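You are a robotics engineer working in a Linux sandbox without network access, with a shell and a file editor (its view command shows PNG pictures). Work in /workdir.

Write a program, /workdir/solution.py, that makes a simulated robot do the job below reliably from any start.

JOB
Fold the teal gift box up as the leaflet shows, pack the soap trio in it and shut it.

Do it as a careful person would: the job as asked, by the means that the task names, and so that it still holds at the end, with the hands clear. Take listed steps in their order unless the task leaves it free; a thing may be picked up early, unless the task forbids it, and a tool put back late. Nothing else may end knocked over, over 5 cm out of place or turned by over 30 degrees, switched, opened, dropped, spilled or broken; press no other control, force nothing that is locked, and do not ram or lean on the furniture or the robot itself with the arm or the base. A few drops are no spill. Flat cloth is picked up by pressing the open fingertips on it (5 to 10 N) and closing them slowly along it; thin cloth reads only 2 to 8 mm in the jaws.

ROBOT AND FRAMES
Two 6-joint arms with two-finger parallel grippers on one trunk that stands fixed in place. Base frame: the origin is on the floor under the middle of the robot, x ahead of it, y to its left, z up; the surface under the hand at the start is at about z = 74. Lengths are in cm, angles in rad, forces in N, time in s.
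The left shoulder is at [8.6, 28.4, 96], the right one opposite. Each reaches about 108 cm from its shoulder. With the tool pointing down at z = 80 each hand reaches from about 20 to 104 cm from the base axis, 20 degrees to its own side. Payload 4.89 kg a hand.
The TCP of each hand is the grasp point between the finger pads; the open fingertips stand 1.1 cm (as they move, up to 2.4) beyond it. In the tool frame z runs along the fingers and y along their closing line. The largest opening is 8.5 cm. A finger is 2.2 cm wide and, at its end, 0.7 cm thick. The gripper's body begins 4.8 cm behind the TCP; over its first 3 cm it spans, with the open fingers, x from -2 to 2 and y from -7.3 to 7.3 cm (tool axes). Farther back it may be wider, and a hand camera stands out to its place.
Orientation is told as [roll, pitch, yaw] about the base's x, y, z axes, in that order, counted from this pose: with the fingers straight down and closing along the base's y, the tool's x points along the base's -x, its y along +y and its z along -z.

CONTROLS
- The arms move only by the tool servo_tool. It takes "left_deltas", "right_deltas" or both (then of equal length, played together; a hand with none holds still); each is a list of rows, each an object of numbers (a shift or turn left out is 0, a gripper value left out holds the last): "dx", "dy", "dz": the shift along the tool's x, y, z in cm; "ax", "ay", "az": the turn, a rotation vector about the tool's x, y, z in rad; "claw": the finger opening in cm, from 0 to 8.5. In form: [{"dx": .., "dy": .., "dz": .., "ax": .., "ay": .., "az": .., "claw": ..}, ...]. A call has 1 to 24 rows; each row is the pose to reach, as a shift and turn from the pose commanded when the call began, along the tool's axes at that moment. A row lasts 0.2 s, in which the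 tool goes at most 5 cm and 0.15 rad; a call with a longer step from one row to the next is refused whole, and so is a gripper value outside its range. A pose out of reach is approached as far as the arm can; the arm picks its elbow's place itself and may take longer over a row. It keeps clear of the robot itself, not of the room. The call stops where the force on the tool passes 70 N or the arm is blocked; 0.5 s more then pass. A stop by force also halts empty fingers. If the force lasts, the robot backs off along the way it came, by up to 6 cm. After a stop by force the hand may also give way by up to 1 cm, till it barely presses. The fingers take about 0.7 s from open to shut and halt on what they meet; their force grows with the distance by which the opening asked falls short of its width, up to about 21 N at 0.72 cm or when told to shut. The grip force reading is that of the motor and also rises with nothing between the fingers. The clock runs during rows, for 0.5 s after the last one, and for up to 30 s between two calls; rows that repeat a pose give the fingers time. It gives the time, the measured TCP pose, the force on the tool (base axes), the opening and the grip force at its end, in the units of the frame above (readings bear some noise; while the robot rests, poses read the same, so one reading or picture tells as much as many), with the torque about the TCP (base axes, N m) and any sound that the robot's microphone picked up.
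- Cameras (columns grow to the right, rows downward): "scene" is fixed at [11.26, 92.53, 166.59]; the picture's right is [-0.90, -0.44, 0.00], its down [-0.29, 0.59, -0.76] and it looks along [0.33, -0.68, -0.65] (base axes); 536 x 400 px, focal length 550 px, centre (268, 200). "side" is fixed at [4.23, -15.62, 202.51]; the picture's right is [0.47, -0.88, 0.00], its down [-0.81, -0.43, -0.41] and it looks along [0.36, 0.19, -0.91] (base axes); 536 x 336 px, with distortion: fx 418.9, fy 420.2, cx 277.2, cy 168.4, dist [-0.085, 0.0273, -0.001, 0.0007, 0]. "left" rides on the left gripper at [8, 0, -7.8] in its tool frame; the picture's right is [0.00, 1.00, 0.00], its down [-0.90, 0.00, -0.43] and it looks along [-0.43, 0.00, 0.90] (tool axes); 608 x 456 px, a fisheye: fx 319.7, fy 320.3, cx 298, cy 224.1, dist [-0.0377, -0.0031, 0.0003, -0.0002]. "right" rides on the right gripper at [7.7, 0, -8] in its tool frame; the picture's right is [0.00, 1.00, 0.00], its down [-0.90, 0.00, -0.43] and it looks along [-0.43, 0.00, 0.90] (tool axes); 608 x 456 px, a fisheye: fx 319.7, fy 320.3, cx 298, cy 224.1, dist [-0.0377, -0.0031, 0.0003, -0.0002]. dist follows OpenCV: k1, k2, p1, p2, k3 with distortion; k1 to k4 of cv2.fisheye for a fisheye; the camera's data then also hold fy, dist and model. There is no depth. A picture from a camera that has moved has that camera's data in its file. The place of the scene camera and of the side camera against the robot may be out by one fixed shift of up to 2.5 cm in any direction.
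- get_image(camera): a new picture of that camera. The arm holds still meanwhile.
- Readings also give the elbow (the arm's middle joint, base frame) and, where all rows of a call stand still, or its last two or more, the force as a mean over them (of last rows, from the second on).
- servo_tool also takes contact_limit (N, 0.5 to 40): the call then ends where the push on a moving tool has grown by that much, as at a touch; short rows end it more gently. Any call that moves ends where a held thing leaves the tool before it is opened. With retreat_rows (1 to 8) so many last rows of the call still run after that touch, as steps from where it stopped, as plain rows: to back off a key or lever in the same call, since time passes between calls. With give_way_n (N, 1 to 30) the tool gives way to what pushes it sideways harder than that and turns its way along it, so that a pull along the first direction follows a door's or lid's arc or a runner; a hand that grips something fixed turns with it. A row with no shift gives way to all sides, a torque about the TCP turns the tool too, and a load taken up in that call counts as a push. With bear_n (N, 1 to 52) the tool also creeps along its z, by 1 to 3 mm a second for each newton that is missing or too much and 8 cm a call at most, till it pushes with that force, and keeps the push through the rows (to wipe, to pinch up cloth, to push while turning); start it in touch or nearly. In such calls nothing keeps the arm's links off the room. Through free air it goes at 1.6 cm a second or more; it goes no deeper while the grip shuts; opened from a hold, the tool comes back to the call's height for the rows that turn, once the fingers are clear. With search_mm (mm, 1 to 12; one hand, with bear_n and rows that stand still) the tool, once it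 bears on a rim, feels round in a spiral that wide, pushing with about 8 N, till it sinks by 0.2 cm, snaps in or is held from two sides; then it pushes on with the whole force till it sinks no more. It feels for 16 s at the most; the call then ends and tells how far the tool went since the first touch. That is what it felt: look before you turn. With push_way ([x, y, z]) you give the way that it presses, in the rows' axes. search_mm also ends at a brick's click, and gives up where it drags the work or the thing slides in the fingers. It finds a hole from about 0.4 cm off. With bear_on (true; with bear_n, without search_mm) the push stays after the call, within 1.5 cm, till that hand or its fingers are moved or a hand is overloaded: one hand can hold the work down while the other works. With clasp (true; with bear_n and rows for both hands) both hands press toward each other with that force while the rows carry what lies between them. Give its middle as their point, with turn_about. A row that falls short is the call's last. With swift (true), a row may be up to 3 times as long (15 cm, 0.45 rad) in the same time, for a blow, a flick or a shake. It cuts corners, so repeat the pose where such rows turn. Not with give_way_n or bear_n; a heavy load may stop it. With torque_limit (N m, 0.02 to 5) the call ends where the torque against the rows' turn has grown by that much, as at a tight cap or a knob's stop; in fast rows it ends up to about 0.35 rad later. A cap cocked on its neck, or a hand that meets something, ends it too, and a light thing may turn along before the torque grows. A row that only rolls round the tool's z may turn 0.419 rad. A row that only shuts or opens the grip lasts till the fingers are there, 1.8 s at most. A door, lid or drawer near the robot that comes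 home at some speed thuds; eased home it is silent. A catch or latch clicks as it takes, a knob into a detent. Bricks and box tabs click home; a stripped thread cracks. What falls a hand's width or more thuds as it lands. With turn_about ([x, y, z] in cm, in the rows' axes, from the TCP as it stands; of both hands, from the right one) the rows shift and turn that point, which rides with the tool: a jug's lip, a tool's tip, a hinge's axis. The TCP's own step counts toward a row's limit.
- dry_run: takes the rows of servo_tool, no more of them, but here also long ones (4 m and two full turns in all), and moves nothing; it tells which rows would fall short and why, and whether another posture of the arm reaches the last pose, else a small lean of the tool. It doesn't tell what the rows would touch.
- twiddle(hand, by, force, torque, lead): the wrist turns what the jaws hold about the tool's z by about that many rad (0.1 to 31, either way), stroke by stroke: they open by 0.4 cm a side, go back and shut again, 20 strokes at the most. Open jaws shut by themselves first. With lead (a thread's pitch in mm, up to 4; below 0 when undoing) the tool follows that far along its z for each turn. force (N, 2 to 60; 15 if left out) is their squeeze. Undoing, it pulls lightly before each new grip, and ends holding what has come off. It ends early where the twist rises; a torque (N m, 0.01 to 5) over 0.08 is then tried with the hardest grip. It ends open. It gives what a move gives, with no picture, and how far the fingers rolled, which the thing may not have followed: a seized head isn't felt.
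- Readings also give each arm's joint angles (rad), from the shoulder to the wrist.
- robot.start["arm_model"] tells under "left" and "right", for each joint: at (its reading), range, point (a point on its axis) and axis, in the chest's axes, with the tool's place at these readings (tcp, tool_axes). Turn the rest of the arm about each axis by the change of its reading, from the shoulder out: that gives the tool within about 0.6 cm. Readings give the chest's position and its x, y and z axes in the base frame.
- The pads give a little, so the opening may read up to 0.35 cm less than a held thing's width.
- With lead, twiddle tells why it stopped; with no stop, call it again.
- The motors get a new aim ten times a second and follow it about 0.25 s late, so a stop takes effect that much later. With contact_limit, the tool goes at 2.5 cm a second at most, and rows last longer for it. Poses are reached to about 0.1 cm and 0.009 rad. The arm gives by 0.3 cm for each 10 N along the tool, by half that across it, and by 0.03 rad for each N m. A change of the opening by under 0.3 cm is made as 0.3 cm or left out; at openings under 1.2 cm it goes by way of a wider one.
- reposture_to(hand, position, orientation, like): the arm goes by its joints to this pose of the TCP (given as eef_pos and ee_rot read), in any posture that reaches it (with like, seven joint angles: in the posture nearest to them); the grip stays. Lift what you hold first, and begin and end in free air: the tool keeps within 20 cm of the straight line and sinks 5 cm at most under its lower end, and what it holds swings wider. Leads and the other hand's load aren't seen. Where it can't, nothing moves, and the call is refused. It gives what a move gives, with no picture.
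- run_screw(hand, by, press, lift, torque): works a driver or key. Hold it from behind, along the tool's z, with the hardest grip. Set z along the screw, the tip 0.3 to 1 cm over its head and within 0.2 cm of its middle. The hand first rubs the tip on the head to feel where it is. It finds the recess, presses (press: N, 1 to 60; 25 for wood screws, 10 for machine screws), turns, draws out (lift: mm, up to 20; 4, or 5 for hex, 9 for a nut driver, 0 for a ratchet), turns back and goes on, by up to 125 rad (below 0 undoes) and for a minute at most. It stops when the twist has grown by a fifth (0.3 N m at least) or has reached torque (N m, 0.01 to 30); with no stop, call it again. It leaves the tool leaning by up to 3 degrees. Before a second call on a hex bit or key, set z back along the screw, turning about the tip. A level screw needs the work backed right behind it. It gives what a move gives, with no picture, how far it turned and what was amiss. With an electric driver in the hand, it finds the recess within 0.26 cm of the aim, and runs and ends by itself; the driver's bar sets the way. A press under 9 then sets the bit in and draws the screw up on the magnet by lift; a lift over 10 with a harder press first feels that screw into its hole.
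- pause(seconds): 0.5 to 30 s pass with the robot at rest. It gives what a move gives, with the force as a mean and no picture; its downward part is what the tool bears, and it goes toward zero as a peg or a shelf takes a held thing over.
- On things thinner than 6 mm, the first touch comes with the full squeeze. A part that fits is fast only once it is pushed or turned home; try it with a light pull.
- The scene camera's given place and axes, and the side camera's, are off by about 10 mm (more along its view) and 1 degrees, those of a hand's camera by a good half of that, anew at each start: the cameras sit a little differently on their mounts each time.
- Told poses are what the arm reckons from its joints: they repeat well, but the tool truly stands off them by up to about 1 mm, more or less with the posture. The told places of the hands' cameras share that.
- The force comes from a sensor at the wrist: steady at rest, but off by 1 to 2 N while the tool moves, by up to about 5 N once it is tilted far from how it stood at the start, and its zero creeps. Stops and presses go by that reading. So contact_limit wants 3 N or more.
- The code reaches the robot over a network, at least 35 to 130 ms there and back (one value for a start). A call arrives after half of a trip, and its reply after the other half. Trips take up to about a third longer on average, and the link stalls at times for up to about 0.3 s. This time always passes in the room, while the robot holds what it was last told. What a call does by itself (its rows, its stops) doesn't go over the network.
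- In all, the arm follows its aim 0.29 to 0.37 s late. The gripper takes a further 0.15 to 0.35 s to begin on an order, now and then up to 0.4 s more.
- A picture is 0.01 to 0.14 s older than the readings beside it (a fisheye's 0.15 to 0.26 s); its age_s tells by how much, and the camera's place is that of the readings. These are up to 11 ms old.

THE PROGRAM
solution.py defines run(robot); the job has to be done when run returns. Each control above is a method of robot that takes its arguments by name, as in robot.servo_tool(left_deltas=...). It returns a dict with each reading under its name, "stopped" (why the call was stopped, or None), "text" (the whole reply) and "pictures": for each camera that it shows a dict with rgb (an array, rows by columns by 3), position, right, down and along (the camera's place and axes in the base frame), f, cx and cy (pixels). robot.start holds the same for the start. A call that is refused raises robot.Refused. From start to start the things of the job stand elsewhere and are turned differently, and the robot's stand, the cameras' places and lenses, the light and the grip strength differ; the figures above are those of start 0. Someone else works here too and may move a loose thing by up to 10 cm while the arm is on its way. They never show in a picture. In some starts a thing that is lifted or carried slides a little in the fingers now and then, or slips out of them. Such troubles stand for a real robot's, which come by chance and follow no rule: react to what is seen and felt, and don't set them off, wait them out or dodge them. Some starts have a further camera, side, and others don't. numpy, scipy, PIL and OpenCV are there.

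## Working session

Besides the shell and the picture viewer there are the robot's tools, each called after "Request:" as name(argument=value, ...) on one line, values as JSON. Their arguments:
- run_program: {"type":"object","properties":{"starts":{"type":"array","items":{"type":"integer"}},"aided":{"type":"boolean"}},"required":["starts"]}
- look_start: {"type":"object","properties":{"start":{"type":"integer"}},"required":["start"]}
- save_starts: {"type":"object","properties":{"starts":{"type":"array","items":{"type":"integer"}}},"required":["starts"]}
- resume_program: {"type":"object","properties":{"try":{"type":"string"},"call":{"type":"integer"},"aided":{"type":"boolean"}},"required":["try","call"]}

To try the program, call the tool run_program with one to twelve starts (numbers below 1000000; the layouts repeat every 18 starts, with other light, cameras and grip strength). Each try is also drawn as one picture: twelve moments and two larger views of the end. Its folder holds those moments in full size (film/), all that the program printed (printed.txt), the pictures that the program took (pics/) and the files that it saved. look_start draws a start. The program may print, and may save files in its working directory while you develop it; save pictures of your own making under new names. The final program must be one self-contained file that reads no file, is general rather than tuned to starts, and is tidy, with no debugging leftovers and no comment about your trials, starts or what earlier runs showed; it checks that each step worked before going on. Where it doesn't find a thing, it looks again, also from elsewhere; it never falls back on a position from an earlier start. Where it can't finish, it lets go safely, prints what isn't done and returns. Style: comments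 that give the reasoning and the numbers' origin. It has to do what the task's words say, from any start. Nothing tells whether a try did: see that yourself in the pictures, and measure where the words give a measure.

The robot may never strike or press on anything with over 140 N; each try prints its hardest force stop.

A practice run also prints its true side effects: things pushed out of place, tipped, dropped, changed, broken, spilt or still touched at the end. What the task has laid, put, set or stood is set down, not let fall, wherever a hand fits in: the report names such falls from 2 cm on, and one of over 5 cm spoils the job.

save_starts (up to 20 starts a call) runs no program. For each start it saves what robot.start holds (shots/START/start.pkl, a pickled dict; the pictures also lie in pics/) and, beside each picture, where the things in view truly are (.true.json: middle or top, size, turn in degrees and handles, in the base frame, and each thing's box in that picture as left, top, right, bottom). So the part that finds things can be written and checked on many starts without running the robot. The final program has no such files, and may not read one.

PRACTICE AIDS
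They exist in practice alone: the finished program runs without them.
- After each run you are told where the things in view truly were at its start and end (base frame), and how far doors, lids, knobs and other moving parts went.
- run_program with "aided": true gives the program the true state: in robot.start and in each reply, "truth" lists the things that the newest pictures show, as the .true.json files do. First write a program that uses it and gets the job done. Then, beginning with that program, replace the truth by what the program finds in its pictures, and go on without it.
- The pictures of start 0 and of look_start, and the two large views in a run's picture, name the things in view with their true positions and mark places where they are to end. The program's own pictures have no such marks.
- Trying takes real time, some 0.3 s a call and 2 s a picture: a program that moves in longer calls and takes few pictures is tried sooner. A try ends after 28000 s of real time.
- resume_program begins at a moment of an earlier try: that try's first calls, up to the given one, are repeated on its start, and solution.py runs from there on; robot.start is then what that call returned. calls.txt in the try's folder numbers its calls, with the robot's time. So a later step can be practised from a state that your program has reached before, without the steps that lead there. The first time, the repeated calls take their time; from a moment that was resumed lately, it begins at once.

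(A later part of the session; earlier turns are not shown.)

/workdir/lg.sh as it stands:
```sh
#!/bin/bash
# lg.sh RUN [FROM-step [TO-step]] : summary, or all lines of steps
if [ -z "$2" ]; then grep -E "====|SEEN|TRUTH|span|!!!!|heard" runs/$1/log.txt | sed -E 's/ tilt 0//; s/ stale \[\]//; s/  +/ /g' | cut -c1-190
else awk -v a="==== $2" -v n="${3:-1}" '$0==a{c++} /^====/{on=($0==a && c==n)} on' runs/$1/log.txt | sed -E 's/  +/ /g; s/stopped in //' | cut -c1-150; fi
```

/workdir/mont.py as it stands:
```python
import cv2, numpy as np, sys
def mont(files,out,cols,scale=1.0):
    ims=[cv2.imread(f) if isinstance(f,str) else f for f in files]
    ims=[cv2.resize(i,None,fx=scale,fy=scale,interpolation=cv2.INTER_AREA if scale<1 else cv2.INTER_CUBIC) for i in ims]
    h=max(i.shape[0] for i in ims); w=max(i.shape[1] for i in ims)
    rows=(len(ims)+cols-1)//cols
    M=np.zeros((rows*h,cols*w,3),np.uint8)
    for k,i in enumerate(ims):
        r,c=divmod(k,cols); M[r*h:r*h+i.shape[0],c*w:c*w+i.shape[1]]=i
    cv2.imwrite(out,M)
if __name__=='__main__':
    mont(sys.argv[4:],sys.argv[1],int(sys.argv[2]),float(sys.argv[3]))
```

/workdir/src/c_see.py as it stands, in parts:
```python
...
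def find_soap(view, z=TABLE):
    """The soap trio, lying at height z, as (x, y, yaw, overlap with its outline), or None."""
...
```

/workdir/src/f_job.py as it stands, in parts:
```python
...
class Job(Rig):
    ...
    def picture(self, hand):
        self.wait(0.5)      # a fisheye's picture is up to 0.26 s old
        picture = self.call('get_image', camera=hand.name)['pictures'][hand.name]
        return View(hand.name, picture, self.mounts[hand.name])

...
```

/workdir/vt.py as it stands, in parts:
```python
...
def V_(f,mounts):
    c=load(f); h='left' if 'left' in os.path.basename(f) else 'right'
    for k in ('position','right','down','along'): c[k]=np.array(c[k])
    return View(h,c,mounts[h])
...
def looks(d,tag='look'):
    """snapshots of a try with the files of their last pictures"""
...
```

Request:
run_program(starts=[1,6,7,8,0,4,13,15], aided=true)

```text
start 1: the program ran to its end; ended at 894 s after 460 calls; force stops 1, the hardest at 70 N; side effects: none; picture: runs/062_start1/film.png
truly, at the start (base frame, cm): teal gift box middle [39.3, 22.1, 74.1], turned -88.0 degrees; soap trio middle [49.3, -8.7, 75.4], turned -147.0 degrees; teal gift box inside top [39.7, 22.1, 74.3], turned -88.0 degrees; teal gift box right lid wing middle [56.1, 12.5, 74.1], turned to 0.0 degrees (shut 90.0, open 0.0); teal gift box right back ear middle [47.8, 10.9, 74.1], turned to 0.0 degrees (shut 90.0, open 0.0); leaflet middle [81.5, 4.7, 87.3], turned -91.0 degrees; teal gift box left lid wing middle [55.5, 32.7, 74.1], turned to 0.0 degrees (shut 90.0, open 0.0); teal gift box left back ear middle [47.1, 33.8, 74.1], turned to 0.0 degrees (shut 90.0, open 0.0); teal gift box left inner wall middle [38.8, 40.0, 74.1], turned to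 0.0 degrees (shut 90.0, open 0.0); teal gift box right inner wall middle [39.8, 4.2, 74.1], turned to 0.0 degrees (shut 90.0, open 0.0); teal gift box right wall top middle [39.7, 7.2, 74.1], turned to 0.0 degrees (shut 90.0, open 0.0); teal gift box left wall top middle [38.8, 37.1, 74.1], turned to 0.0 degrees (shut 90.0, open 0.0); teal gift box right outer wall middle [39.6, 10.1, 74.1], turned to -0.0 degrees (shut 90.0, open 0.0); teal gift box left outer wall middle [38.9, 34.1, 74.1], turned to -0.0 degrees (shut 90.0, open 0.0); teal gift box lid middle [55.7, 22.6, 74.1], turned to -0.0 degrees (shut 90.0, open 0.0); teal gift box back wall middle [47.6, 22.4, 74.1], turned to -0.0 degrees (shut 90.0, open 0.0)
truly, at the end (base frame, cm): teal gift box middle [40.1, -0.3, 74.1], turned -92.0 degrees; soap trio middle [39.6, -0.3, 75.7], turned -92.0 degrees; teal gift box left wall top middle [40.4, 8.7, 79.4], turned to 94.6 degrees (shut 90.0, open 0.0); teal gift box right wall top middle [39.7, -9.3, 79.4], turned to 94.9 degrees (shut 90.0, open 0.0); teal gift box left outer wall middle [40.5, 9.1, 76.8], turned to 89.5 degrees (shut 90.0, open 0.0); teal gift box right outer wall middle [39.7, -9.6, 76.8], turned to 89.5 degrees (shut 90.0, open 0.0); teal gift box left front ear middle [37.2, 8.9, 76.7], turned to 89.5 degrees (shut 90.0, open 0.0); teal gift box right front ear middle [36.5, -9.1, 76.7], turned to 89.5 degrees (shut 90.0, open 0.0); teal gift box left inner wall middle [40.4, 8.4, 76.8], turned to 85.7 degrees (shut 90.0, open 0.0); teal gift box right lid wing middle [39.7, -8.2, 77.3], turned to 96.7 degrees (shut 90.0, open 0.0); teal gift box left lid wing middle [40.4, 7.5, 77.3], turned to 101.1 degrees (shut 90.0, open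 0.0); teal gift box right inner wall middle [39.7, -9.0, 76.8], turned to 85.5 degrees (shut 90.0, open 0.0); teal gift box left back ear middle [43.6, 8.6, 76.6], turned to 89.5 degrees (shut 90.0, open 0.0); teal gift box lid middle [40.1, -0.3, 79.2], turned to 91.2 degrees (shut 90.0, open 0.0); teal gift box front wall middle [34.4, 0.0, 76.8], turned to 89.2 degrees (shut 90.0, open 0.0); teal gift box tuck flap middle [34.7, 0.0, 76.7], turned to 88.3 degrees (shut 90.0, open 0.0)
truly, parts that move: teal gift box right lid wing turns from 90 (shut) to 0 (open) degrees: 0 at the start, 0 to 165.3 on the way, 96.7 at the end; teal gift box right back ear turns from 90 (shut) to 0 (open) degrees: 0 at the start, -47.4 to 155.6 on the way, 89.5 at the end; teal gift box left lid wing turns from 90 (shut) to 0 (open) degrees: 0 at the start, 0 to 172 on the way, 101.1 at the end; teal gift box left back ear turns from 90 (shut) to 0 (open) degrees: 0 at the start, -47.4 to 157.9 on the way, 89.5 at the end; teal gift box left inner wall turns from 90 (shut) to 0 (open) degrees: 0 at the start, -16.8 to 107 on the way, 85.7 at the end; teal gift box right inner wall turns from 90 (shut) to 0 (open) degrees: 0 at the start, -15.3 to 108.3 on the way, 85.5 at the end; teal gift box right wall top turns from 90 (shut) to 0 (open) degrees: 0 at the start, -0.3 to 119.2 on the way, 94.9 at the end; teal gift box left wall top turns from 90 (shut) to 0 (open) degrees: 0 at the start, -0.4 to 121 on the way, 94.6 at the end
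front wall: stopped in row 4 (left hand): the force on the tool passed its limit at 70 N (the readings are from after the stop); the commanded pose is now the measured one
result None
find box, set soap aside, slide box x2, calibrate, front wall x2, raise tuck flap, back wall, right ears, left ears, square walls, right side wall, left side wall, open lid, pack soap, tuck flap, right wing, left wing, shut lid

start 6: the program ran to its end; ended at 812 s after 415 calls; force stops 0; side effects: soap box left side is still touched; soap box left inner is still touched; picture: runs/062_start6/film.png
truly, at the start (base frame, cm): teal gift box middle [77.3, 11.4, 74.1], turned -69.0 degrees; soap trio middle [81.0, -21.4, 75.4], turned -41.0 degrees; teal gift box inside top [77.6, 11.5, 74.3], turned -69.0 degrees; teal gift box left inner wall middle [70.9, 28.1, 74.1], turned to 0.0 degrees (shut 90.0, open 0.0); teal gift box left wall top middle [71.9, 25.4, 74.1], turned to 0.0 degrees (shut 90.0, open 0.0); teal gift box left outer wall middle [73.0, 22.6, 74.1], turned to -0.0 degrees (shut 90.0, open 0.0); teal gift box left back ear middle [80.8, 25.0, 74.1], turned to 0.0 degrees (shut 90.0, open 0.0); teal gift box left front ear middle [65.6, 19.2, 74.1], turned to -0.0 degrees (shut 90.0, open 0.0); teal gift box left lid wing middle [89.1, 26.7, 74.1], turned to 0.0 degrees (shut 90.0, open 0.0); teal gift box right front ear middle [73.7, -2.3, 74.1], turned to -0.0 degrees (shut 90.0, open 0.0); teal gift box back wall middle [85.0, 14.3, 74.1], turned to -0.0 degrees (shut 90.0, open 0.0); teal gift box front wall middle [69.5, 8.4, 74.1], turned to 0.0 degrees (shut 90.0, open 0.0); teal gift box lid middle [92.6, 17.2, 74.1], turned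 to -0.0 degrees (shut 90.0, open 0.0)
truly, at the end (base frame, cm): teal gift box middle [65.6, -10.4, 74.2], turned -94.0 degrees; soap trio middle [65.3, -10.2, 75.7], turned 86.0 degrees; teal gift box inside top [66.0, -10.4, 74.3], turned -94.0 degrees; teal gift box left front ear middle [63.0, -1.1, 76.7], turned to 89.6 degrees (shut 90.0, open 0.0); teal gift box left wall top middle [66.2, -1.4, 79.4], turned to 93.1 degrees (shut 90.0, open 0.0); teal gift box left outer wall middle [66.2, -1.0, 76.8], turned to 90.0 degrees (shut 90.0, open 0.0); teal gift box left inner wall middle [66.2, -1.7, 76.8], turned to 87.5 degrees (shut 90.0, open 0.0); teal gift box left back ear middle [69.4, -1.6, 76.6], turned to 89.6 degrees (shut 90.0, open 0.0); teal gift box front wall middle [60.0, -10.0, 76.8], turned to 89.5 degrees (shut 90.0, open 0.0); teal gift box left lid wing middle [72.5, -0.7, 85.0], turned to 0.4 degrees (shut 90.0, open 0.0); teal gift box back wall middle [71.2, -10.7, 76.8], turned to 90.7 degrees (shut 90.0, open 0.0); teal gift box lid middle [71.8, -10.8, 84.9], turned to -7.1 degrees (shut 90.0, open 0.0); teal gift box right lid wing middle [71.1, -20.9, 85.0], turned to 0.3 degrees (shut 90.0, open 0.0); teal gift box tuck flap middle [70.4, -10.7, 91.4], turned to 68.7 degrees (shut 90.0, open 0.0); teal gift box right inner wall middle [65.0, -19.0, 76.8], turned to 86.0 degrees (shut 90.0, open 0.0); teal gift box right front ear middle [61.8, -19.1, 76.7], turned to 89.5 degrees (shut 90.0, open 0.0)
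truly, parts that move: teal gift box left inner wall turns from 90 (shut) to 0 (open) degrees: 0 at the start, -21.2 to 108.4 on the way, 87.5 at the end; teal gift box left wall top turns from 90 (shut) to 0 (open) degrees: 0 at the start, -0.4 to 125.1 on the way, 93.1 at the end; teal gift box left outer wall turns from 90 (shut) to 0 (open) degrees: -0 at the start, -7.5 to 90.5 on the way, 90 at the end; teal gift box left back ear turns from 90 (shut) to 0 (open) degrees: 0 at the start, -29.9 to 153 on the way, 89.6 at the end; teal gift box left front ear turns from 90 (shut) to 0 (open) degrees: -0 at the start, -39.7 to 157 on the way, 89.6 at the end; teal gift box left lid wing turns from 90 (shut) to 0 (open) degrees: 0 at the start, 0 to 0.4 on the way, 0.4 at the end; teal gift box right front ear turns from 90 (shut) to 0 (open) degrees: -0 at the start, -39.7 to 153.9 on the way, 89.5 at the end; teal gift box back wall turns from 90 (shut) to 0 (open) degrees: -0 at the start, -0 to 148.6 on the way, 90.7 at the end
right wing: stopped in row 5 (right hand): the arm was blocked; the commanded pose is now the measured one
FAILED Setback('stopped in row 2 (right hand): the arm was blocked; the commanded pose is now the measured one')
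find box, set soap aside, slide box x4, calibrate, front wall, raise tuck flap, back wall, right ears, left ears, square walls, right side wall, left side wall, open lid, pack soap, tuck flap, right wing

start 7: the program ran to its end; ended at 864 s after 455 calls; force stops 0; side effects: none; picture: runs/062_start7/film.png
truly, at the start (base frame, cm): teal gift box middle [42.8, 21.1, 74.1], turned -15.0 degrees; soap trio middle [34.3, -10.8, 75.4], turned -141.0 degrees; teal gift box inside top [42.9, 21.5, 74.3], turned -15.0 degrees; leaflet middle [74.7, 9.3, 87.3], turned -87.0 degrees; teal gift box right front ear middle [51.7, 10.2, 74.1], turned to -0.0 degrees (shut 90.0, open 0.0); teal gift box tuck flap middle [49.1, 44.5, 74.1], turned to -0.0 degrees (shut 90.0, open 0.0); teal gift box lid middle [47.0, 37.0, 74.1], turned to -0.0 degrees (shut 90.0, open 0.0); teal gift box right inner wall middle [60.1, 16.4, 74.1], turned to 0.0 degrees (shut 90.0, open 0.0); teal gift box right wall top middle [57.2, 17.2, 74.1], turned to 0.0 degrees (shut 90.0, open 0.0); teal gift box left lid wing middle [37.3, 39.7, 74.1], turned to 0.0 degrees (shut 90.0, open 0.0); teal gift box right lid wing middle [56.8, 34.4, 74.1], turned to 0.0 degrees (shut 90.0, open 0.0); teal gift box right outer wall middle [54.4, 18.0, 74.1], turned to -0.0 degrees (shut 90.0, open 0.0); teal gift box back wall middle [44.9, 29.1, 74.1], turned to -0.0 degrees (shut 90.0, open 0.0); teal gift box front wall middle [40.6, 13.1, 74.1], turned to 0.0 degrees (shut 90.0, open 0.0); teal gift box left back ear middle [33.8, 31.9, 74.1], turned to 0.0 degrees (shut 90.0, open 0.0); teal gift box right back ear middle [56.0, 26.0, 74.1], turned to 0.0 degrees (shut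 90.0, open 0.0)
truly, at the end (base frame, cm): teal gift box middle [34.3, -0.6, 74.1], turned -88.0 degrees; soap trio middle [34.0, -0.6, 75.7], turned -88.0 degrees; teal gift box inside top [34.7, -0.6, 74.3], turned -88.0 degrees; teal gift box left wall top middle [34.1, 8.4, 79.4], turned to 94.8 degrees (shut 90.0, open 0.0); teal gift box right wall top middle [34.6, -9.6, 79.4], turned to 94.7 degrees (shut 90.0, open 0.0); teal gift box left outer wall middle [34.1, 8.7, 76.8], turned to 89.5 degrees (shut 90.0, open 0.0); teal gift box right outer wall middle [34.6, -9.9, 76.8], turned to 89.5 degrees (shut 90.0, open 0.0); teal gift box left front ear middle [30.9, 8.3, 76.7], turned to 89.5 degrees (shut 90.0, open 0.0); teal gift box right front ear middle [31.4, -9.7, 76.7], turned to 89.5 degrees (shut 90.0, open 0.0); teal gift box left inner wall middle [34.1, 8.1, 76.8], turned to 85.6 degrees (shut 90.0, open 0.0); teal gift box right inner wall middle [34.6, -9.3, 76.8], turned to 85.7 degrees (shut 90.0, open 0.0); teal gift box right lid wing middle [34.6, -8.5, 77.3], turned to 98.1 degrees (shut 90.0, open 0.0); teal gift box left lid wing middle [34.1, 7.2, 77.3], turned to 100.9 degrees (shut 90.0, open 0.0); teal gift box right back ear middle [37.7, -9.5, 76.6], turned to 89.5 degrees (shut 90.0, open 0.0); teal gift box left back ear middle [37.2, 8.5, 76.6], turned to 89.5 degrees (shut 90.0, open 0.0); teal gift box lid middle [34.4, -0.6, 79.2], turned to 91.2 degrees (shut 90.0, open 0.0)
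truly, parts that move: teal gift box right front ear turns from 90 (shut) to 0 (open) degrees: -0 at the start, -35.6 to 153.7 on the way, 89.5 at the end; teal gift box tuck flap turns from 90 (shut) to 0 (open) degrees: -0 at the start, -27.6 to 119.2 on the way, 88.3 at the end; teal gift box lid turns from 90 (shut) to 0 (open) degrees: -0 at the start, -44.6 to 91.2 on the way, 91.2 at the end; teal gift box right inner wall turns from 90 (shut) to 0 (open) degrees: 0 at the start, -22.3 to 107.7 on the way, 85.7 at the end; teal gift box right wall top turns from 90 (shut) to 0 (open) degrees: 0 at the start, -0.3 to 126.6 on the way, 94.7 at the end; teal gift box left lid wing turns from 90 (shut) to 0 (open) degrees: 0 at the start, 0 to 172 on the way, 100.9 at the end; teal gift box right lid wing turns from 90 (shut) to 0 (open) degrees: 0 at the start, 0 to 167.7 on the way, 98.1 at the end; teal gift box right outer wall turns from 90 (shut) to 0 (open) degrees: -0 at the start, -0.1 to 90.4 on the way, 89.5 at the end
result None
find box, set soap aside, slide box x3, calibrate, front wall, raise tuck flap, back wall, right ears, left ears, square walls, right side wall, left side wall, open lid, pack soap, tuck flap, right wing, left wing, shut lid

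start 8: the program ran to its end; ended at 756 s after 405 calls; force stops 0; side effects: soap box left side is still touched; soap box left inner is still touched; picture: runs/062_start8/film.png
truly, at the start (base frame, cm): teal gift box middle [67.3, 10.7, 74.1], turned -133.0 degrees; soap trio middle [62.0, -16.8, 75.4], turned -141.0 degrees; teal gift box inside top [67.6, 10.4, 74.3], turned -133.0 degrees; teal gift box right lid wing middle [72.6, -8.0, 74.1], turned to 0.0 degrees (shut 90.0, open 0.0); teal gift box left front ear middle [69.1, 24.7, 74.1], turned to -0.0 degrees (shut 90.0, open 0.0); teal gift box right back ear middle [65.5, -3.3, 74.1], turned to 0.0 degrees (shut 90.0, open 0.0); teal gift box right inner wall middle [55.1, -2.4, 74.1], turned to 0.0 degrees (shut 90.0, open 0.0); teal gift box front wall middle [61.3, 16.3, 74.1], turned to 0.0 degrees (shut 90.0, open 0.0); teal gift box right wall top middle [57.1, -0.3, 74.1], turned to 0.0 degrees (shut 90.0, open 0.0); teal gift box right outer wall middle [59.2, 1.9, 74.1], turned to -0.0 degrees (shut 90.0, open 0.0); teal gift box left outer wall middle [75.5, 19.5, 74.1], turned to -0.0 degrees (shut 90.0, open 0.0); teal gift box left wall top middle [77.5, 21.7, 74.1], turned to 0.0 degrees (shut 90.0, open 0.0); teal gift box left inner wall middle [79.5, 23.8, 74.1], turned to 0.0 degrees (shut 90.0, open 0.0); teal gift box lid middle [79.4, -0.5, 74.1], turned to -0.0 degrees (shut 90.0, open 0.0); teal gift box tuck flap middle [85.1, -5.8, 74.1], turned to -0.0 degrees (shut 90.0, open 0.0); teal gift box right front ear middle [53.5, 7.8, 74.1], turned to -0.0 degrees (shut 90.0, open 0.0)
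truly, at the end (base frame, cm): teal gift box middle [54.6, -2.7, 74.2], turned -95.0 degrees; soap trio middle [54.3, -2.6, 75.7], turned -95.0 degrees; teal gift box inside top [55.0, -2.8, 74.3], turned -95.0 degrees; teal gift box left front ear middle [52.2, 6.5, 76.7], turned to 89.5 degrees (shut 90.0, open 0.0); teal gift box left wall top middle [55.4, 6.2, 79.4], turned to 94.9 degrees (shut 90.0, open 0.0); teal gift box left outer wall middle [55.4, 6.6, 76.8], turned to 89.6 degrees (shut 90.0, open 0.0); teal gift box left inner wall middle [55.4, 5.9, 76.8], turned to 85.6 degrees (shut 90.0, open 0.0); teal gift box left back ear middle [58.5, 6.0, 76.6], turned to 89.5 degrees (shut 90.0, open 0.0); teal gift box front wall middle [49.0, -2.3, 76.8], turned to 89.5 degrees (shut 90.0, open 0.0); teal gift box left lid wing middle [61.6, 6.8, 85.0], turned to 0.3 degrees (shut 90.0, open 0.0); teal gift box back wall middle [60.2, -3.2, 76.8], turned to 90.6 degrees (shut 90.0, open 0.0); teal gift box lid middle [60.8, -3.3, 84.9], turned to -6.8 degrees (shut 90.0, open 0.0); teal gift box right lid wing middle [59.9, -13.4, 85.0], turned to 0.2 degrees (shut 90.0, open 0.0); teal gift box tuck flap middle [59.3, -3.1, 91.4], turned to 68.9 degrees (shut 90.0, open 0.0); teal gift box right inner wall middle [53.9, -11.4, 76.8], turned to 85.6 degrees (shut 90.0, open 0.0); teal gift box right front ear middle [50.7, -11.5, 76.7], turned to 89.5 degrees (shut 90.0, open 0.0)
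truly, parts that move: teal gift box right lid wing turns from 90 (shut) to 0 (open) degrees: 0 at the start, 0 to 0.2 on the way, 0.2 at the end; teal gift box left front ear turns from 90 (shut) to 0 (open) degrees: -0 at the start, -27.9 to 155.2 on the way, 89.5 at the end; teal gift box right back ear turns from 90 (shut) to 0 (open) degrees: 0 at the start, -50.2 to 156.3 on the way, 89.5 at the end; teal gift box right inner wall turns from 90 (shut) to 0 (open) degrees: 0 at the start, -17.8 to 108.1 on the way, 85.6 at the end; teal gift box front wall turns from 90 (shut) to 0 (open) degrees: 0 at the start, 0 to 146.6 on the way, 89.5 at the end; teal gift box right wall top turns from 90 (shut) to 0 (open) degrees: 0 at the start, -0.3 to 122.1 on the way, 94.7 at the end; teal gift box right outer wall turns from 90 (shut) to 0 (open) degrees: -0 at the start, -0.1 to 90.5 on the way, 89.5 at the end; teal gift box left outer wall turns from 90 (shut) to 0 (open) degrees: -0 at the start, -5 to 90.2 on the way, 89.6 at the end
right wing: stopped in row 8 (right hand): the arm was blocked; the commanded pose is now the measured one
FAILED Setback('stopped in row 2 (right hand): the arm was blocked (forearm on something outside); the commanded pose is now the measured one')
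find box, set soap aside, slide box x3, calibrate, front wall, raise tuck flap, back wall, right ears, left ears, square walls, right side wall, left side wall, open lid, pack soap, tuck flap, right wing

start 0: the program ran to its end; ended at 107 s after 91 calls; force stops 0; side effects: none; picture: runs/062_start0/film.png
truly, at the start (base frame, cm): teal gift box middle [36.2, 11.1, 74.1], turned -74.0 degrees; soap trio middle [38.7, -21.2, 75.4], turned 115.0 degrees; teal gift box inside top [36.6, 11.2, 74.3], turned -74.0 degrees; teal gift box right inner wall middle [41.0, -6.2, 74.1], turned to 0.0 degrees (shut 90.0, open 0.0); teal gift box left lid wing middle [49.5, 25.3, 74.1], turned to 0.0 degrees (shut 90.0, open 0.0); teal gift box right wall top middle [40.2, -3.4, 74.1], turned to 0.0 degrees (shut 90.0, open 0.0); teal gift box tuck flap middle [59.6, 17.6, 74.1], turned to -0.0 degrees (shut 90.0, open 0.0); teal gift box right outer wall middle [39.4, -0.5, 74.1], turned to -0.0 degrees (shut 90.0, open 0.0); teal gift box right back ear middle [47.2, 2.2, 74.1], turned to 0.0 degrees (shut 90.0, open 0.0); leaflet middle [76.9, 11.1, 87.3], turned -79.0 degrees; teal gift box left back ear middle [41.0, 24.3, 74.1], turned to 0.0 degrees (shut 90.0, open 0.0); teal gift box lid middle [52.1, 15.5, 74.1], turned to -0.0 degrees (shut 90.0, open 0.0); teal gift box right lid wing middle [54.9, 5.8, 74.1], turned to 0.0 degrees (shut 90.0, open 0.0); teal gift box right front ear middle [31.4, -2.1, 74.1], turned to -0.0 degrees (shut 90.0, open 0.0)
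truly, at the end (base frame, cm): teal gift box middle [36.2, 11.1, 74.1], turned -74.0 degrees; soap trio middle [38.7, -21.2, 75.4], turned 115.0 degrees; teal gift box inside top [36.6, 11.2, 74.3], turned -74.0 degrees; teal gift box left inner wall middle [31.4, 28.4, 74.1], turned to 0.0 degrees (shut 90.0, open 0.0); teal gift box right inner wall middle [41.0, -6.2, 74.1], turned to 0.0 degrees (shut 90.0, open 0.0); teal gift box left wall top middle [32.2, 25.5, 74.1], turned to 0.0 degrees (shut 90.0, open 0.0); teal gift box right wall top middle [40.2, -3.4, 74.1], turned to 0.0 degrees (shut 90.0, open 0.0); teal gift box right front ear middle [31.4, -2.1, 74.1], turned to -0.0 degrees (shut 90.0, open 0.0); teal gift box left outer wall middle [33.0, 22.6, 74.1], turned to -0.0 degrees (shut 90.0, open 0.0); teal gift box right outer wall middle [39.4, -0.5, 74.1], turned to -0.0 degrees (shut 90.0, open 0.0); teal gift box left front ear middle [25.3, 19.9, 74.1], turned to -0.0 degrees (shut 90.0, open 0.0); teal gift box left back ear middle [41.0, 24.3, 74.1], turned to 0.0 degrees (shut 90.0, open 0.0); teal gift box right back ear middle [47.2, 2.2, 74.1], turned to 0.0 degrees (shut 90.0, open 0.0); teal gift box front wall middle [28.2, 8.9, 74.1], turned to 0.0 degrees (shut 90.0, open 0.0); teal gift box left lid wing middle [49.5, 25.3, 74.1], turned to 0.0 degrees (shut 90.0, open 0.0); teal gift box back wall middle [44.2, 13.3, 74.1], turned to -0.0 degrees (shut 90.0, open 0.0)
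truly, parts that move: teal gift box right inner wall turns from 90 (shut) to 0 (open) degrees: 0 at the start, 0 to 0 on the way, 0 at the end; teal gift box left lid wing turns from 90 (shut) to 0 (open) degrees: 0 at the start, 0 to 0 on the way, 0 at the end; teal gift box right wall top turns from 90 (shut) to 0 (open) degrees: 0 at the start, 0 to 0 on the way, 0 at the end; teal gift box tuck flap turns from 90 (shut) to 0 (open) degrees: -0 at the start, -0 to -0 on the way, -0 at the end; teal gift box right outer wall turns from 90 (shut) to 0 (open) degrees: -0 at the start, -0 to -0 on the way, -0 at the end; teal gift box right back ear turns from 90 (shut) to 0 (open) degrees: 0 at the start, 0 to 0 on the way, 0 at the end; teal gift box left back ear turns from 90 (shut) to 0 (open) degrees: 0 at the start, 0 to 0 on the way, 0 at the end; teal gift box lid turns from 90 (shut) to 0 (open) degrees: -0 at the start, -0 to -0 on the way, -0 at the end
set soap aside: the soap could not be gripped
set soap aside: the soap could not be gripped
set soap aside: the soap could not be gripped
set soap aside: the soap could not be gripped
set soap aside: the soap could not be gripped
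set soap aside: the soap could not be gripped
result set soap aside
find box, set soap aside x6

start 4: the program ran to its end; ended at 825 s after 430 calls; force stops 0; side effects: none; picture: runs/062_start4/film.png
truly, at the start (base frame, cm): teal gift box middle [37.4, 13.7, 74.1], turned -102.0 degrees; soap trio middle [40.7, -26.1, 75.4], turned 121.0 degrees; teal gift box inside top [37.8, 13.6, 74.3], turned -102.0 degrees; teal gift box left lid wing middle [55.8, 20.1, 74.1], turned to 0.0 degrees (shut 90.0, open 0.0); teal gift box left back ear middle [47.8, 23.2, 74.1], turned to 0.0 degrees (shut 90.0, open 0.0); teal gift box right lid wing middle [51.5, 0.3, 74.1], turned to 0.0 degrees (shut 90.0, open 0.0); teal gift box tuck flap middle [61.1, 8.6, 74.1], turned to -0.0 degrees (shut 90.0, open 0.0); teal gift box lid middle [53.5, 10.2, 74.1], turned to -0.0 degrees (shut 90.0, open 0.0); teal gift box left inner wall middle [41.2, 31.2, 74.1], turned to 0.0 degrees (shut 90.0, open 0.0); teal gift box left wall top middle [40.6, 28.3, 74.1], turned to 0.0 degrees (shut 90.0, open 0.0); teal gift box right back ear middle [43.0, 0.8, 74.1], turned to 0.0 degrees (shut 90.0, open 0.0); teal gift box left outer wall middle [40.0, 25.4, 74.1], turned to -0.0 degrees (shut 90.0, open 0.0); teal gift box back wall middle [45.6, 11.9, 74.1], turned to -0.0 degrees (shut 90.0, open 0.0); teal gift box right inner wall middle [33.7, -3.8, 74.1], turned to 0.0 degrees (shut 90.0, open 0.0); teal gift box right wall top middle [34.3, -1.0, 74.1], turned to 0.0 degrees (shut 90.0, open 0.0); leaflet middle [86.0, 3.6, 87.3], turned -92.0 degrees
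truly, at the end (base frame, cm): teal gift box middle [44.1, 1.3, 74.1], turned -88.0 degrees; soap trio middle [43.6, 1.4, 75.7], turned 93.0 degrees; teal gift box inside top [44.5, 1.3, 74.3], turned -88.0 degrees; teal gift box left wall top middle [43.7, 10.3, 79.4], turned to 94.7 degrees (shut 90.0, open 0.0); teal gift box right wall top middle [44.4, -7.7, 79.4], turned to 94.8 degrees (shut 90.0, open 0.0); teal gift box left outer wall middle [43.7, 10.6, 76.8], turned to 89.5 degrees (shut 90.0, open 0.0); teal gift box right outer wall middle [44.5, -8.0, 76.8], turned to 89.5 degrees (shut 90.0, open 0.0); teal gift box left front ear middle [40.5, 10.2, 76.7], turned to 89.5 degrees (shut 90.0, open 0.0); teal gift box left inner wall middle [43.7, 10.0, 76.8], turned to 85.6 degrees (shut 90.0, open 0.0); teal gift box right lid wing middle [44.4, -6.6, 77.3], turned to 97.1 degrees (shut 90.0, open 0.0); teal gift box left lid wing middle [43.7, 9.1, 77.3], turned to 100.9 degrees (shut 90.0, open 0.0); teal gift box right inner wall middle [44.4, -7.4, 76.8], turned to 85.6 degrees (shut 90.0, open 0.0); teal gift box left back ear middle [46.8, 10.4, 76.6], turned to 89.5 degrees (shut 90.0, open 0.0); teal gift box right back ear middle [47.6, -7.6, 76.6], turned to 89.5 degrees (shut 90.0, open 0.0); teal gift box lid middle [44.1, 1.3, 79.2], turned to 91.2 degrees (shut 90.0, open 0.0); teal gift box front wall middle [38.4, 1.1, 76.8], turned to 89.3 degrees (shut 90.0, open 0.0)
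truly, parts that move: teal gift box left lid wing turns from 90 (shut) to 0 (open) degrees: 0 at the start, 0 to 172 on the way, 100.9 at the end; teal gift box left back ear turns from 90 (shut) to 0 (open) degrees: 0 at the start, -53.5 to 154.7 on the way, 89.5 at the end; teal gift box right lid wing turns from 90 (shut) to 0 (open) degrees: 0 at the start, 0 to 166.6 on the way, 97.1 at the end; teal gift box tuck flap turns from 90 (shut) to 0 (open) degrees: -0 at the start, -27.2 to 118.9 on the way, 88.3 at the end; teal gift box lid turns from 90 (shut) to 0 (open) degrees: -0 at the start, -44 to 91.2 on the way, 91.2 at the end; teal gift box left inner wall turns from 90 (shut) to 0 (open) degrees: 0 at the start, -14.8 to 106.1 on the way, 85.6 at the end; teal gift box left wall top turns from 90 (shut) to 0 (open) degrees: 0 at the start, -0.4 to 118.9 on the way, 94.7 at the end; teal gift box right back ear turns from 90 (shut) to 0 (open) degrees: 0 at the start, -53.5 to 158.7 on the way, 89.5 at the end
result None
find box, set soap aside, slide box, calibrate, front wall, raise tuck flap, back wall, right ears, left ears, square walls, right side wall, left side wall, open lid, pack soap, tuck flap, right wing, left wing, shut lid

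start 13: the program ran to its end; ended at 907 s after 478 calls; force stops 1, the hardest at 70 N; side effects: none; picture: runs/062_start13/film.png
truly, at the start (base frame, cm): teal gift box middle [38.1, 16.4, 74.1], turned -96.0 degrees; soap trio middle [63.5, -7.1, 75.4], turned -12.0 degrees; teal gift box inside top [38.5, 16.4, 74.3], turned -96.0 degrees; teal gift box left inner wall middle [40.1, 34.2, 74.1], turned to 0.0 degrees (shut 90.0, open 0.0); teal gift box left wall top middle [39.7, 31.3, 74.1], turned to 0.0 degrees (shut 90.0, open 0.0); teal gift box left back ear middle [47.5, 26.9, 74.1], turned to 0.0 degrees (shut 90.0, open 0.0); teal gift box left outer wall middle [39.4, 28.3, 74.1], turned to -0.0 degrees (shut 90.0, open 0.0); teal gift box left lid wing middle [55.7, 24.7, 74.1], turned to 0.0 degrees (shut 90.0, open 0.0); teal gift box left front ear middle [31.2, 28.7, 74.1], turned to -0.0 degrees (shut 90.0, open 0.0); teal gift box right lid wing middle [53.5, 4.6, 74.1], turned to 0.0 degrees (shut 90.0, open 0.0); teal gift box right back ear middle [45.0, 4.1, 74.1], turned to 0.0 degrees (shut 90.0, open 0.0); teal gift box back wall middle [46.4, 15.5, 74.1], turned to -0.0 degrees (shut 90.0, open 0.0); teal gift box lid middle [54.5, 14.6, 74.1], turned to -0.0 degrees (shut 90.0, open 0.0); teal gift box right inner wall middle [36.2, -1.4, 74.1], turned to 0.0 degrees (shut 90.0, open 0.0); teal gift box right wall top middle [36.5, 1.5, 74.1], turned to 0.0 degrees (shut 90.0, open 0.0); teal gift box tuck flap middle [62.2, 13.8, 74.1], turned to -0.0 degrees (shut 90.0, open 0.0)
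truly, at the end (base frame, cm): teal gift box middle [44.3, 0.5, 74.1], turned -92.0 degrees; soap trio middle [43.9, 0.5, 75.7], turned 88.0 degrees; teal gift box inside top [44.7, 0.4, 74.3], turned -92.0 degrees; teal gift box right wall top middle [44.0, -8.6, 79.4], turned to 94.6 degrees (shut 90.0, open 0.0); teal gift box left wall top middle [44.6, 9.5, 79.4], turned to 94.8 degrees (shut 90.0, open 0.0); teal gift box right outer wall middle [44.0, -8.9, 76.8], turned to 89.5 degrees (shut 90.0, open 0.0); teal gift box right front ear middle [40.8, -8.4, 76.7], turned to 89.5 degrees (shut 90.0, open 0.0); teal gift box left outer wall middle [44.7, 9.8, 76.8], turned to 89.5 degrees (shut 90.0, open 0.0); teal gift box left front ear middle [41.4, 9.6, 76.7], turned to 89.5 degrees (shut 90.0, open 0.0); teal gift box right lid wing middle [44.0, -7.5, 77.3], turned to 97.8 degrees (shut 90.0, open 0.0); teal gift box right inner wall middle [44.0, -8.2, 76.8], turned to 85.8 degrees (shut 90.0, open 0.0); teal gift box left inner wall middle [44.6, 9.1, 76.8], turned to 85.5 degrees (shut 90.0, open 0.0); teal gift box left lid wing middle [44.6, 8.3, 77.3], turned to 101.0 degrees (shut 90.0, open 0.0); teal gift box right back ear middle [47.1, -8.7, 76.6], turned to 89.5 degrees (shut 90.0, open 0.0); teal gift box left back ear middle [47.8, 9.3, 76.6], turned to 89.5 degrees (shut 90.0, open 0.0); teal gift box lid middle [44.4, 0.5, 79.2], turned to 91.2 degrees (shut 90.0, open 0.0)
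truly, parts that move: teal gift box left inner wall turns from 90 (shut) to 0 (open) degrees: 0 at the start, -13.9 to 106.2 on the way, 85.5 at the end; teal gift box left wall top turns from 90 (shut) to 0 (open) degrees: 0 at the start, -0.4 to 117.6 on the way, 94.8 at the end; teal gift box left back ear turns from 90 (shut) to 0 (open) degrees: 0 at the start, -51.9 to 155.4 on the way, 89.5 at the end; teal gift box left outer wall turns from 90 (shut) to 0 (open) degrees: -0 at the start, -3.7 to 90.4 on the way, 89.5 at the end; teal gift box left lid wing turns from 90 (shut) to 0 (open) degrees: 0 at the start, 0 to 172 on the way, 101 at the end; teal gift box left front ear turns from 90 (shut) to 0 (open) degrees: -0 at the start, -66.5 to 156.7 on the way, 89.5 at the end; teal gift box right lid wing turns from 90 (shut) to 0 (open) degrees: 0 at the start, 0 to 167.5 on the way, 97.8 at the end; teal gift box right back ear turns from 90 (shut) to 0 (open) degrees: 0 at the start, -51.9 to 156.5 on the way, 89.5 at the end
front wall: stopped in row 1 (left hand): the force on the tool passed its limit at 70 N (the readings are from after the stop); the commanded pose is now the measured one
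result None
find box, set soap aside, slide box x2, calibrate, front wall x2, raise tuck flap, back wall, right ears, left ears, square walls, right side wall, left side wall, open lid, pack soap, tuck flap, right wing, left wing, shut lid

start 15: the program ran to its end; ended at 977 s after 515 calls; force stops 0; side effects: none; picture: runs/062_start15/film.png
truly, at the start (base frame, cm): teal gift box middle [49.0, 21.1, 74.1], turned -41.0 degrees; soap trio middle [56.2, -27.8, 75.4], turned -109.0 degrees; teal gift box inside top [49.2, 21.4, 74.3], turned -41.0 degrees; teal gift box tuck flap middle [65.0, 39.3, 74.1], turned to -0.0 degrees (shut 90.0, open 0.0); teal gift box lid middle [59.8, 33.4, 74.1], turned to -0.0 degrees (shut 90.0, open 0.0); teal gift box left lid wing middle [52.3, 40.2, 74.1], turned to 0.0 degrees (shut 90.0, open 0.0); teal gift box right lid wing middle [67.5, 26.8, 74.1], turned to 0.0 degrees (shut 90.0, open 0.0); teal gift box back wall middle [54.5, 27.3, 74.1], turned to -0.0 degrees (shut 90.0, open 0.0); teal gift box left back ear middle [45.8, 34.8, 74.1], turned to 0.0 degrees (shut 90.0, open 0.0); teal gift box right back ear middle [63.0, 19.6, 74.1], turned to 0.0 degrees (shut 90.0, open 0.0); teal gift box left outer wall middle [40.0, 29.0, 74.1], turned to -0.0 degrees (shut 90.0, open 0.0); leaflet middle [86.7, 16.2, 87.3], turned -91.0 degrees; teal gift box left wall top middle [37.7, 31.0, 74.1], turned to 0.0 degrees (shut 90.0, open 0.0); teal gift box right outer wall middle [58.0, 13.2, 74.1], turned to -0.0 degrees (shut 90.0, open 0.0); teal gift box right front ear middle [52.2, 7.4, 74.1], turned to -0.0 degrees (shut 90.0, open 0.0); teal gift box left inner wall middle [35.5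, 32.9, 74.1], turned to 0.0 degrees (shut 90.0, open 0.0)
truly, at the end (base frame, cm): teal gift box middle [45.1, -0.2, 74.1], turned -93.0 degrees; soap trio middle [44.7, -0.3, 75.7], turned -93.0 degrees; teal gift box inside top [45.5, -0.2, 74.3], turned -93.0 degrees; teal gift box right wall top middle [44.6, -9.2, 79.4], turned to 94.6 degrees (shut 90.0, open 0.0); teal gift box left wall top middle [45.6, 8.8, 79.5], turned to 85.3 degrees (shut 90.0, open 0.0); teal gift box right outer wall middle [44.6, -9.5, 76.8], turned to 89.5 degrees (shut 90.0, open 0.0); teal gift box left outer wall middle [45.6, 9.1, 76.8], turned to 89.5 degrees (shut 90.0, open 0.0); teal gift box right front ear middle [41.4, -9.0, 76.7], turned to 89.5 degrees (shut 90.0, open 0.0); teal gift box left front ear middle [42.4, 9.0, 76.7], turned to 89.5 degrees (shut 90.0, open 0.0); teal gift box right inner wall middle [44.6, -8.9, 76.8], turned to 85.8 degrees (shut 90.0, open 0.0); teal gift box right lid wing middle [44.7, -8.1, 77.3], turned to 99.8 degrees (shut 90.0, open 0.0); teal gift box left inner wall middle [45.6, 8.4, 76.9], turned to 93.9 degrees (shut 90.0, open 0.0); teal gift box left lid wing middle [45.5, 7.6, 77.3], turned to 100.9 degrees (shut 90.0, open 0.0); teal gift box right back ear middle [47.7, -9.4, 76.6], turned to 89.5 degrees (shut 90.0, open 0.0); teal gift box left back ear middle [48.7, 8.6, 76.6], turned to 89.5 degrees (shut 90.0, open 0.0); teal gift box lid middle [45.1, -0.2, 79.2], turned to 91.0 degrees (shut 90.0, open 0.0)
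truly, parts that move: teal gift box tuck flap turns from 90 (shut) to 0 (open) degrees: -0 at the start, -25 to 118.6 on the way, 88.5 at the end; teal gift box lid turns from 90 (shut) to 0 (open) degrees: -0 at the start, -43.6 to 91.1 on the way, 91 at the end; teal gift box left lid wing turns from 90 (shut) to 0 (open) degrees: 0 at the start, 0 to 172 on the way, 100.9 at the end; teal gift box right lid wing turns from 90 (shut) to 0 (open) degrees: 0 at the start, 0 to 170.3 on the way, 99.8 at the end; teal gift box back wall turns from 90 (shut) to 0 (open) degrees: -0 at the start, -0 to 150.2 on the way, 91.4 at the end; teal gift box left back ear turns from 90 (shut) to 0 (open) degrees: 0 at the start, -36.9 to 155.5 on the way, 89.5 at the end; teal gift box right back ear turns from 90 (shut) to 0 (open) degrees: 0 at the start, -36.9 to 155.3 on the way, 89.5 at the end; teal gift box left outer wall turns from 90 (shut) to 0 (open) degrees: -0 at the start, -6.6 to 90.5 on the way, 89.5 at the end
result None
find box, set soap aside, slide box x2, calibrate, front wall, raise tuck flap, back wall, right ears, left ears, square walls, right side wall x2, left side wall x2, open lid, pack soap, tuck flap, right wing, left wing, shut lid
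```

```bash
cd /workdir; ./sm.py 062
```

```text
062_start0 | findbo, setsoas !'the soap could not be gripped'), setsoas !'the soap could not be gripped'), setsoas !'the soap could not be gripped'), setsoas !'the soap could not be gripped'), setsoas !'the soap could not be gripped'), setsoas !'the soap could not be gripped') 

062_start1 | findbo, setsoas, slidebo, calib, frontwa 19 !'stopped in row 4 (left hand): the force on the tool passed it, slidebo, frontwa 94, raisetufl 64, backwa 90, rightea 90/88, leftea 91/93/88/83, squarwa 88/92, rightsiwa 2c, leftsiwa 2c, openli -21, packso, tuckfl -5/68, rightwi 97, leftwi 102/-12/68, shutli 89 

062_start4 | findbo, setsoas, slidebo, calib, frontwa 88, raisetufl 64, backwa 90, rightea 90/92, leftea 90/90/84/83, squarwa 89/92, rightsiwa F34@close_side_wall:885 2c, leftsiwa F33@close_side_wall:885 2c, openli -21, packso, tuckfl -5/67, rightwi 98, leftwi 101/-11/64, shutli 90 

062_start6 | findbo, setsoas, slidebo, slidebo, calib, frontwa 89, slidebo, raisetufl 63, backwa 88, slidebo, rightea 88/88, leftea 92/89/84/82, squarwa 90/89, rightsiwa 2c, leftsiwa 2c, openli -21, packso, tuckfl -5/67, rightwi !'stopped in row 5 (right hand): the arm was blocked; the comma 

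062_start7 | findbo, setsoas, slidebo, slidebo, slidebo, calib, frontwa 89 scoop x2, raisetufl 62, backwa 90, rightea 88/91, leftea 90/94/85/83, squarwa 90/92, rightsiwa F33@close_side_wall:885 2c, leftsiwa 2c, openli -21, packso, tuckfl -5/68, rightwi 99, leftwi 102/-11/69, shutli 89 

062_start8 | findbo, setsoas, slidebo, slidebo, calib, frontwa 88, slidebo, raisetufl 63, backwa 90, rightea 90/90, leftea 91/90/84/83, squarwa 89/92, rightsiwa 2c, leftsiwa 2c, openli -21, packso, tuckfl -5/68, rightwi !'stopped in row 8 (right hand): the arm was blocked; the comma 

062_start13 | findbo, setsoas, slidebo, calib, frontwa 2 scoop x2 !'stopped in row 1 (left hand): the force on the tool passed it, slidebo, frontwa 93, raisetufl 64 scoop x2, backwa 90, rightea 95/91, leftea 95/91/88/84, squarwa 88/93, rightsiwa 2c, leftsiwa 2c, openli -20, packso, tuckfl -5/67, rightwi 99, leftwi 102/-10/67, shutli 89 

062_start15 | findbo, setsoas, slidebo, slidebo, calib, frontwa 90, raisetufl 60, backwa 88, rightea 90/89, leftea 91/91/85/80, squarwa 91/90, rightsiwa agree 0.82 2c, rightsiwa 0c extra, leftsiwa agree 0.75 2c, leftsiwa 0c extra, openli -21, packso, tuckfl -6/67, rightwi 101, leftwi 103/-11/68, shutli 90 
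```

```bash
cd /workdir && ./lg.sh 062_start1 "front wall" | cut -c1-110 | head -24; ./lg.sh 062_start13 "front wall" | cut -c1-110 | tail -22 | head -14; ./lg.sh 062_start8 "right wing" | cut -c1-130 | head -12; cat > t2.py <<'E'
from vt import *
fs=sorted(glob.glob('runs/062_start0/pics/*right.png'))[3:7]
S=looks('runs/062_start0')[0]
for f in fs: print(f,find_soap(V_(f,S['mounts'])))
v=V_(fs[1],S['mounts']); im=v.picture['rgb'][:,:,::-1].copy(); m=im.copy(); m[v.pink]=(255,0,0)
mont([im[50:330,150:450],m[50:330,150:450]],'v/a.png',2,1.3)
E
python3 t2.py
```

```text
==== front wall
 [60] pin:613 l p=[0.3 3.98 9.86] F=[ 1.1 -0.3 0.4] w=0.0 
 [61] pin:614 l p=[0.49 4.04 3.47] F=[0.3 0.7 1.1] w=0.0 
 [62] pin:618 l p=[0.44 4.1 2.9 ] F=[-0.9 0.8 0.3] w=0.0 
 [63] pin:619 l p=[0.51 4.08 2.81] F=[ 0.1 -3.6 42. ] w=0.0 
[65] confirm (40.45 0.07 -89.5) truth (40.44 0.24 -89.6) 
 [66] raise_front_wall:716 r p=[ 10.06 -12.93 9.98] F=[ 0.2 -0. 0.8] w=0.0 
 [67] scoop:666 r p=[ 2.68 -12.84 8.31] F=[ 0.1 -0. 0.4] w=0.0 
 [68] scoop:668 r p=[ 2.69 -12.83 2.88] F=[-0.3 0. -0.1] w=0.0 
 [69] scoop:672 r p=[ 2.77 -12.86 2.41] F=[-0.5 -0.4 0.3] w=0.0 row 8 (right hand): the force on the tool chan
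 [70] scoop:676 r p=[ 2.67 -12.16 2.38] F=[-0. -1.5 2.6] w=0.0 
 [71] scoop:683 r p=[ 2.67 -12.06 2.4 ] F=[ -0.2 -10.1 4.3] w=0.0 
 [72] scoop:683 r p=[ 2.67 -12.04 2.4 ] F=[ -1.5 -16. 5.6] w=0.0 
 [73] scoop:683 r p=[ 2.73 -11.78 2.41] F=[ -0.3 -16.2 5.4] w=0.0 
 [74] scoop:683 r p=[ 2.73 -11.77 2.41] F=[ 0.8 -17.6 6.3] w=0.0 
 [75] scoop:683 r p=[ 2.73 -11.76 2.42] F=[ 1.6 -21.4 7. ] w=0.0 
 [76] scoop:686 r p=[ 2.74 -9.88 6.35] F=[ 3.4 -16.8 10.6] w=0.0 
 [77] press_front_wall:707 r p=[ 3.06 -9.4 6.28] F=[ 0.3 0.7 -1.3] w=0.0 row 4 (left hand): the force on the t
!!!! Setback('row 4 (left hand): the force on the tool passed its limit at 70 N (the readings are from after t
 [78] let_go:1397 r p=[ 3.07 -9.5 6.3 ] F=[ 0.1 0.3 -1. ] w=0.0 
 [79] let_go:1399 r p=[ 4.75 -9.26 24.05] F=[ 0.3 0.2 -1.3] w=0.0 
 [80] let_go:1397 l p=[0.77 4.51 2.87] F=[-0.6 -0.3 0.5] w=0.0 
 [81] let_go:1399 l p=[ 5.43 5.15 23.99] F=[-0.6 0.3 -1.2] w=0.0 
 [82] pictures:1023 l p=[21.96 -2.96 22.94] F=[-0.9 -0.8 -0.3] w=0.0 r p=[21.98 -2.96 22.98] F=[-0.2 -0.7 0.5]
 [72] scoop:683 r p=[ 2.62 -11.96 2.4 ] F=[ 1.1 -17.7 7.1] w=0.0 
 [73] scoop:683 r p=[ 2.63 -11.93 2.4 ] F=[ -0.5 -19.5 6.9] w=0.0 
 [74] scoop:683 r p=[ 2.63 -11.92 2.4 ] F=[ 2.2 -21.7 10.7] w=0.0 
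 [75] scoop:683 r p=[ 2.63 -11.91 2.4 ] F=[ 0.7 -24.1 11. ] w=0.0 
 [76] scoop:686 r p=[ 2.63 -9.49 6.06] F=[-0.3 0. -0.4] w=0.0 
 [77] scoop:690 r p=[ 2.63 -9.56 8.08] F=[ 0.4 0.4 -0.5] w=0.0 
 [78] scoop:666 r p=[ 2.61 -12.71 8.35] F=[ 0.3 0.7 -0.5] w=0.0 
 [79] scoop:668 r p=[ 2.67 -12.96 2.86] F=[ 0.5 -0.4 0.5] w=0.0 
 [80] scoop:676 r p=[ 2.68 -12.14 2.39] F=[-1. -2.3 3. ] w=0.0 
 [81] scoop:683 r p=[ 2.69 -11.68 2.38] F=[-0.1 -1.3 2.8] w=0.0 
 [82] scoop:683 r p=[ 2.69 -11.65 2.38] F=[-2.1 -9.1 4.5] w=0.0 
 [83] scoop:683 r p=[ 2.71 -11.61 2.4 ] F=[ -0.9 -19.2 6.5] w=0.0 
 [84] scoop:683 r p=[ 2.71 -11.61 2.4 ] F=[ -2.2 -22.2 9.9] w=0.0 
 [85] scoop:683 r p=[ 2.78 -11.32 2.41] F=[-0.4 0.3 0.9] w=0.0 row 1 (left hand): the force on the tool passed
==== right wing
 [397] hold_wall:643 l p=[ 8.96 -3.26 11.28] F=[-0. -0.3 0. ] w=3.01 
 [398] hold_wall:644 l p=[ 8.95 -3.17 5.68] F=[0.2 0.5 1. ] w=3.01 
 [399] hold_wall:647 l p=[ 8.95 -3.19 5.68] F=[ 0.6 -0.8 0.2] w=0.94 
 [400] hold_wall:648 l p=[ 8.94 -3.18 5.67] F=[ 0.2 -4.6 19.4] w=0.94 
[402] confirm (54.62 -2.67 -94.9) fr truth (54.63 -2.77 -94.7) fr
 [403] bend_wing:944 r p=[22.84 8.96 19.06] F=[-2.1 0.4 1.7] w=0.0 row 8 (right hand): the arm was blocked; the commanded pose is 
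!!!! Setback('row 8 (right hand): the arm was blocked; the commanded pose is now the measured one')
 [404] let_go:1397 r p=[22.83 8.98 19.08] F=[-1.8 0.3 1.5] w=0.0 
 [405] let_go:1399 r p=[22.86 8.58 19.05] F=[-2.2 1.1 2. ] w=0.0 row 2 (right hand): the arm was blocked (forearm on something out
er().attempt(name,*a)
 ~~~~~~~~~~~~~~~^^^^^^^^^
runs/062_start0/pics/015_right.png (np.float64(39.68458761454285), np.float64(-21.492000019682944), np.float64(110.24894051222793), np.float64(0.596121261141811))
runs/062_start0/pics/018_right.png (np.float64(38.947008444426665), np.float64(-21.719541076689858), np.float64(117.64143813855259), np.float64(0.6303232533954953))
runs/062_start0/pics/022_right.png None
runs/062_start0/pics/030_right.png None
```

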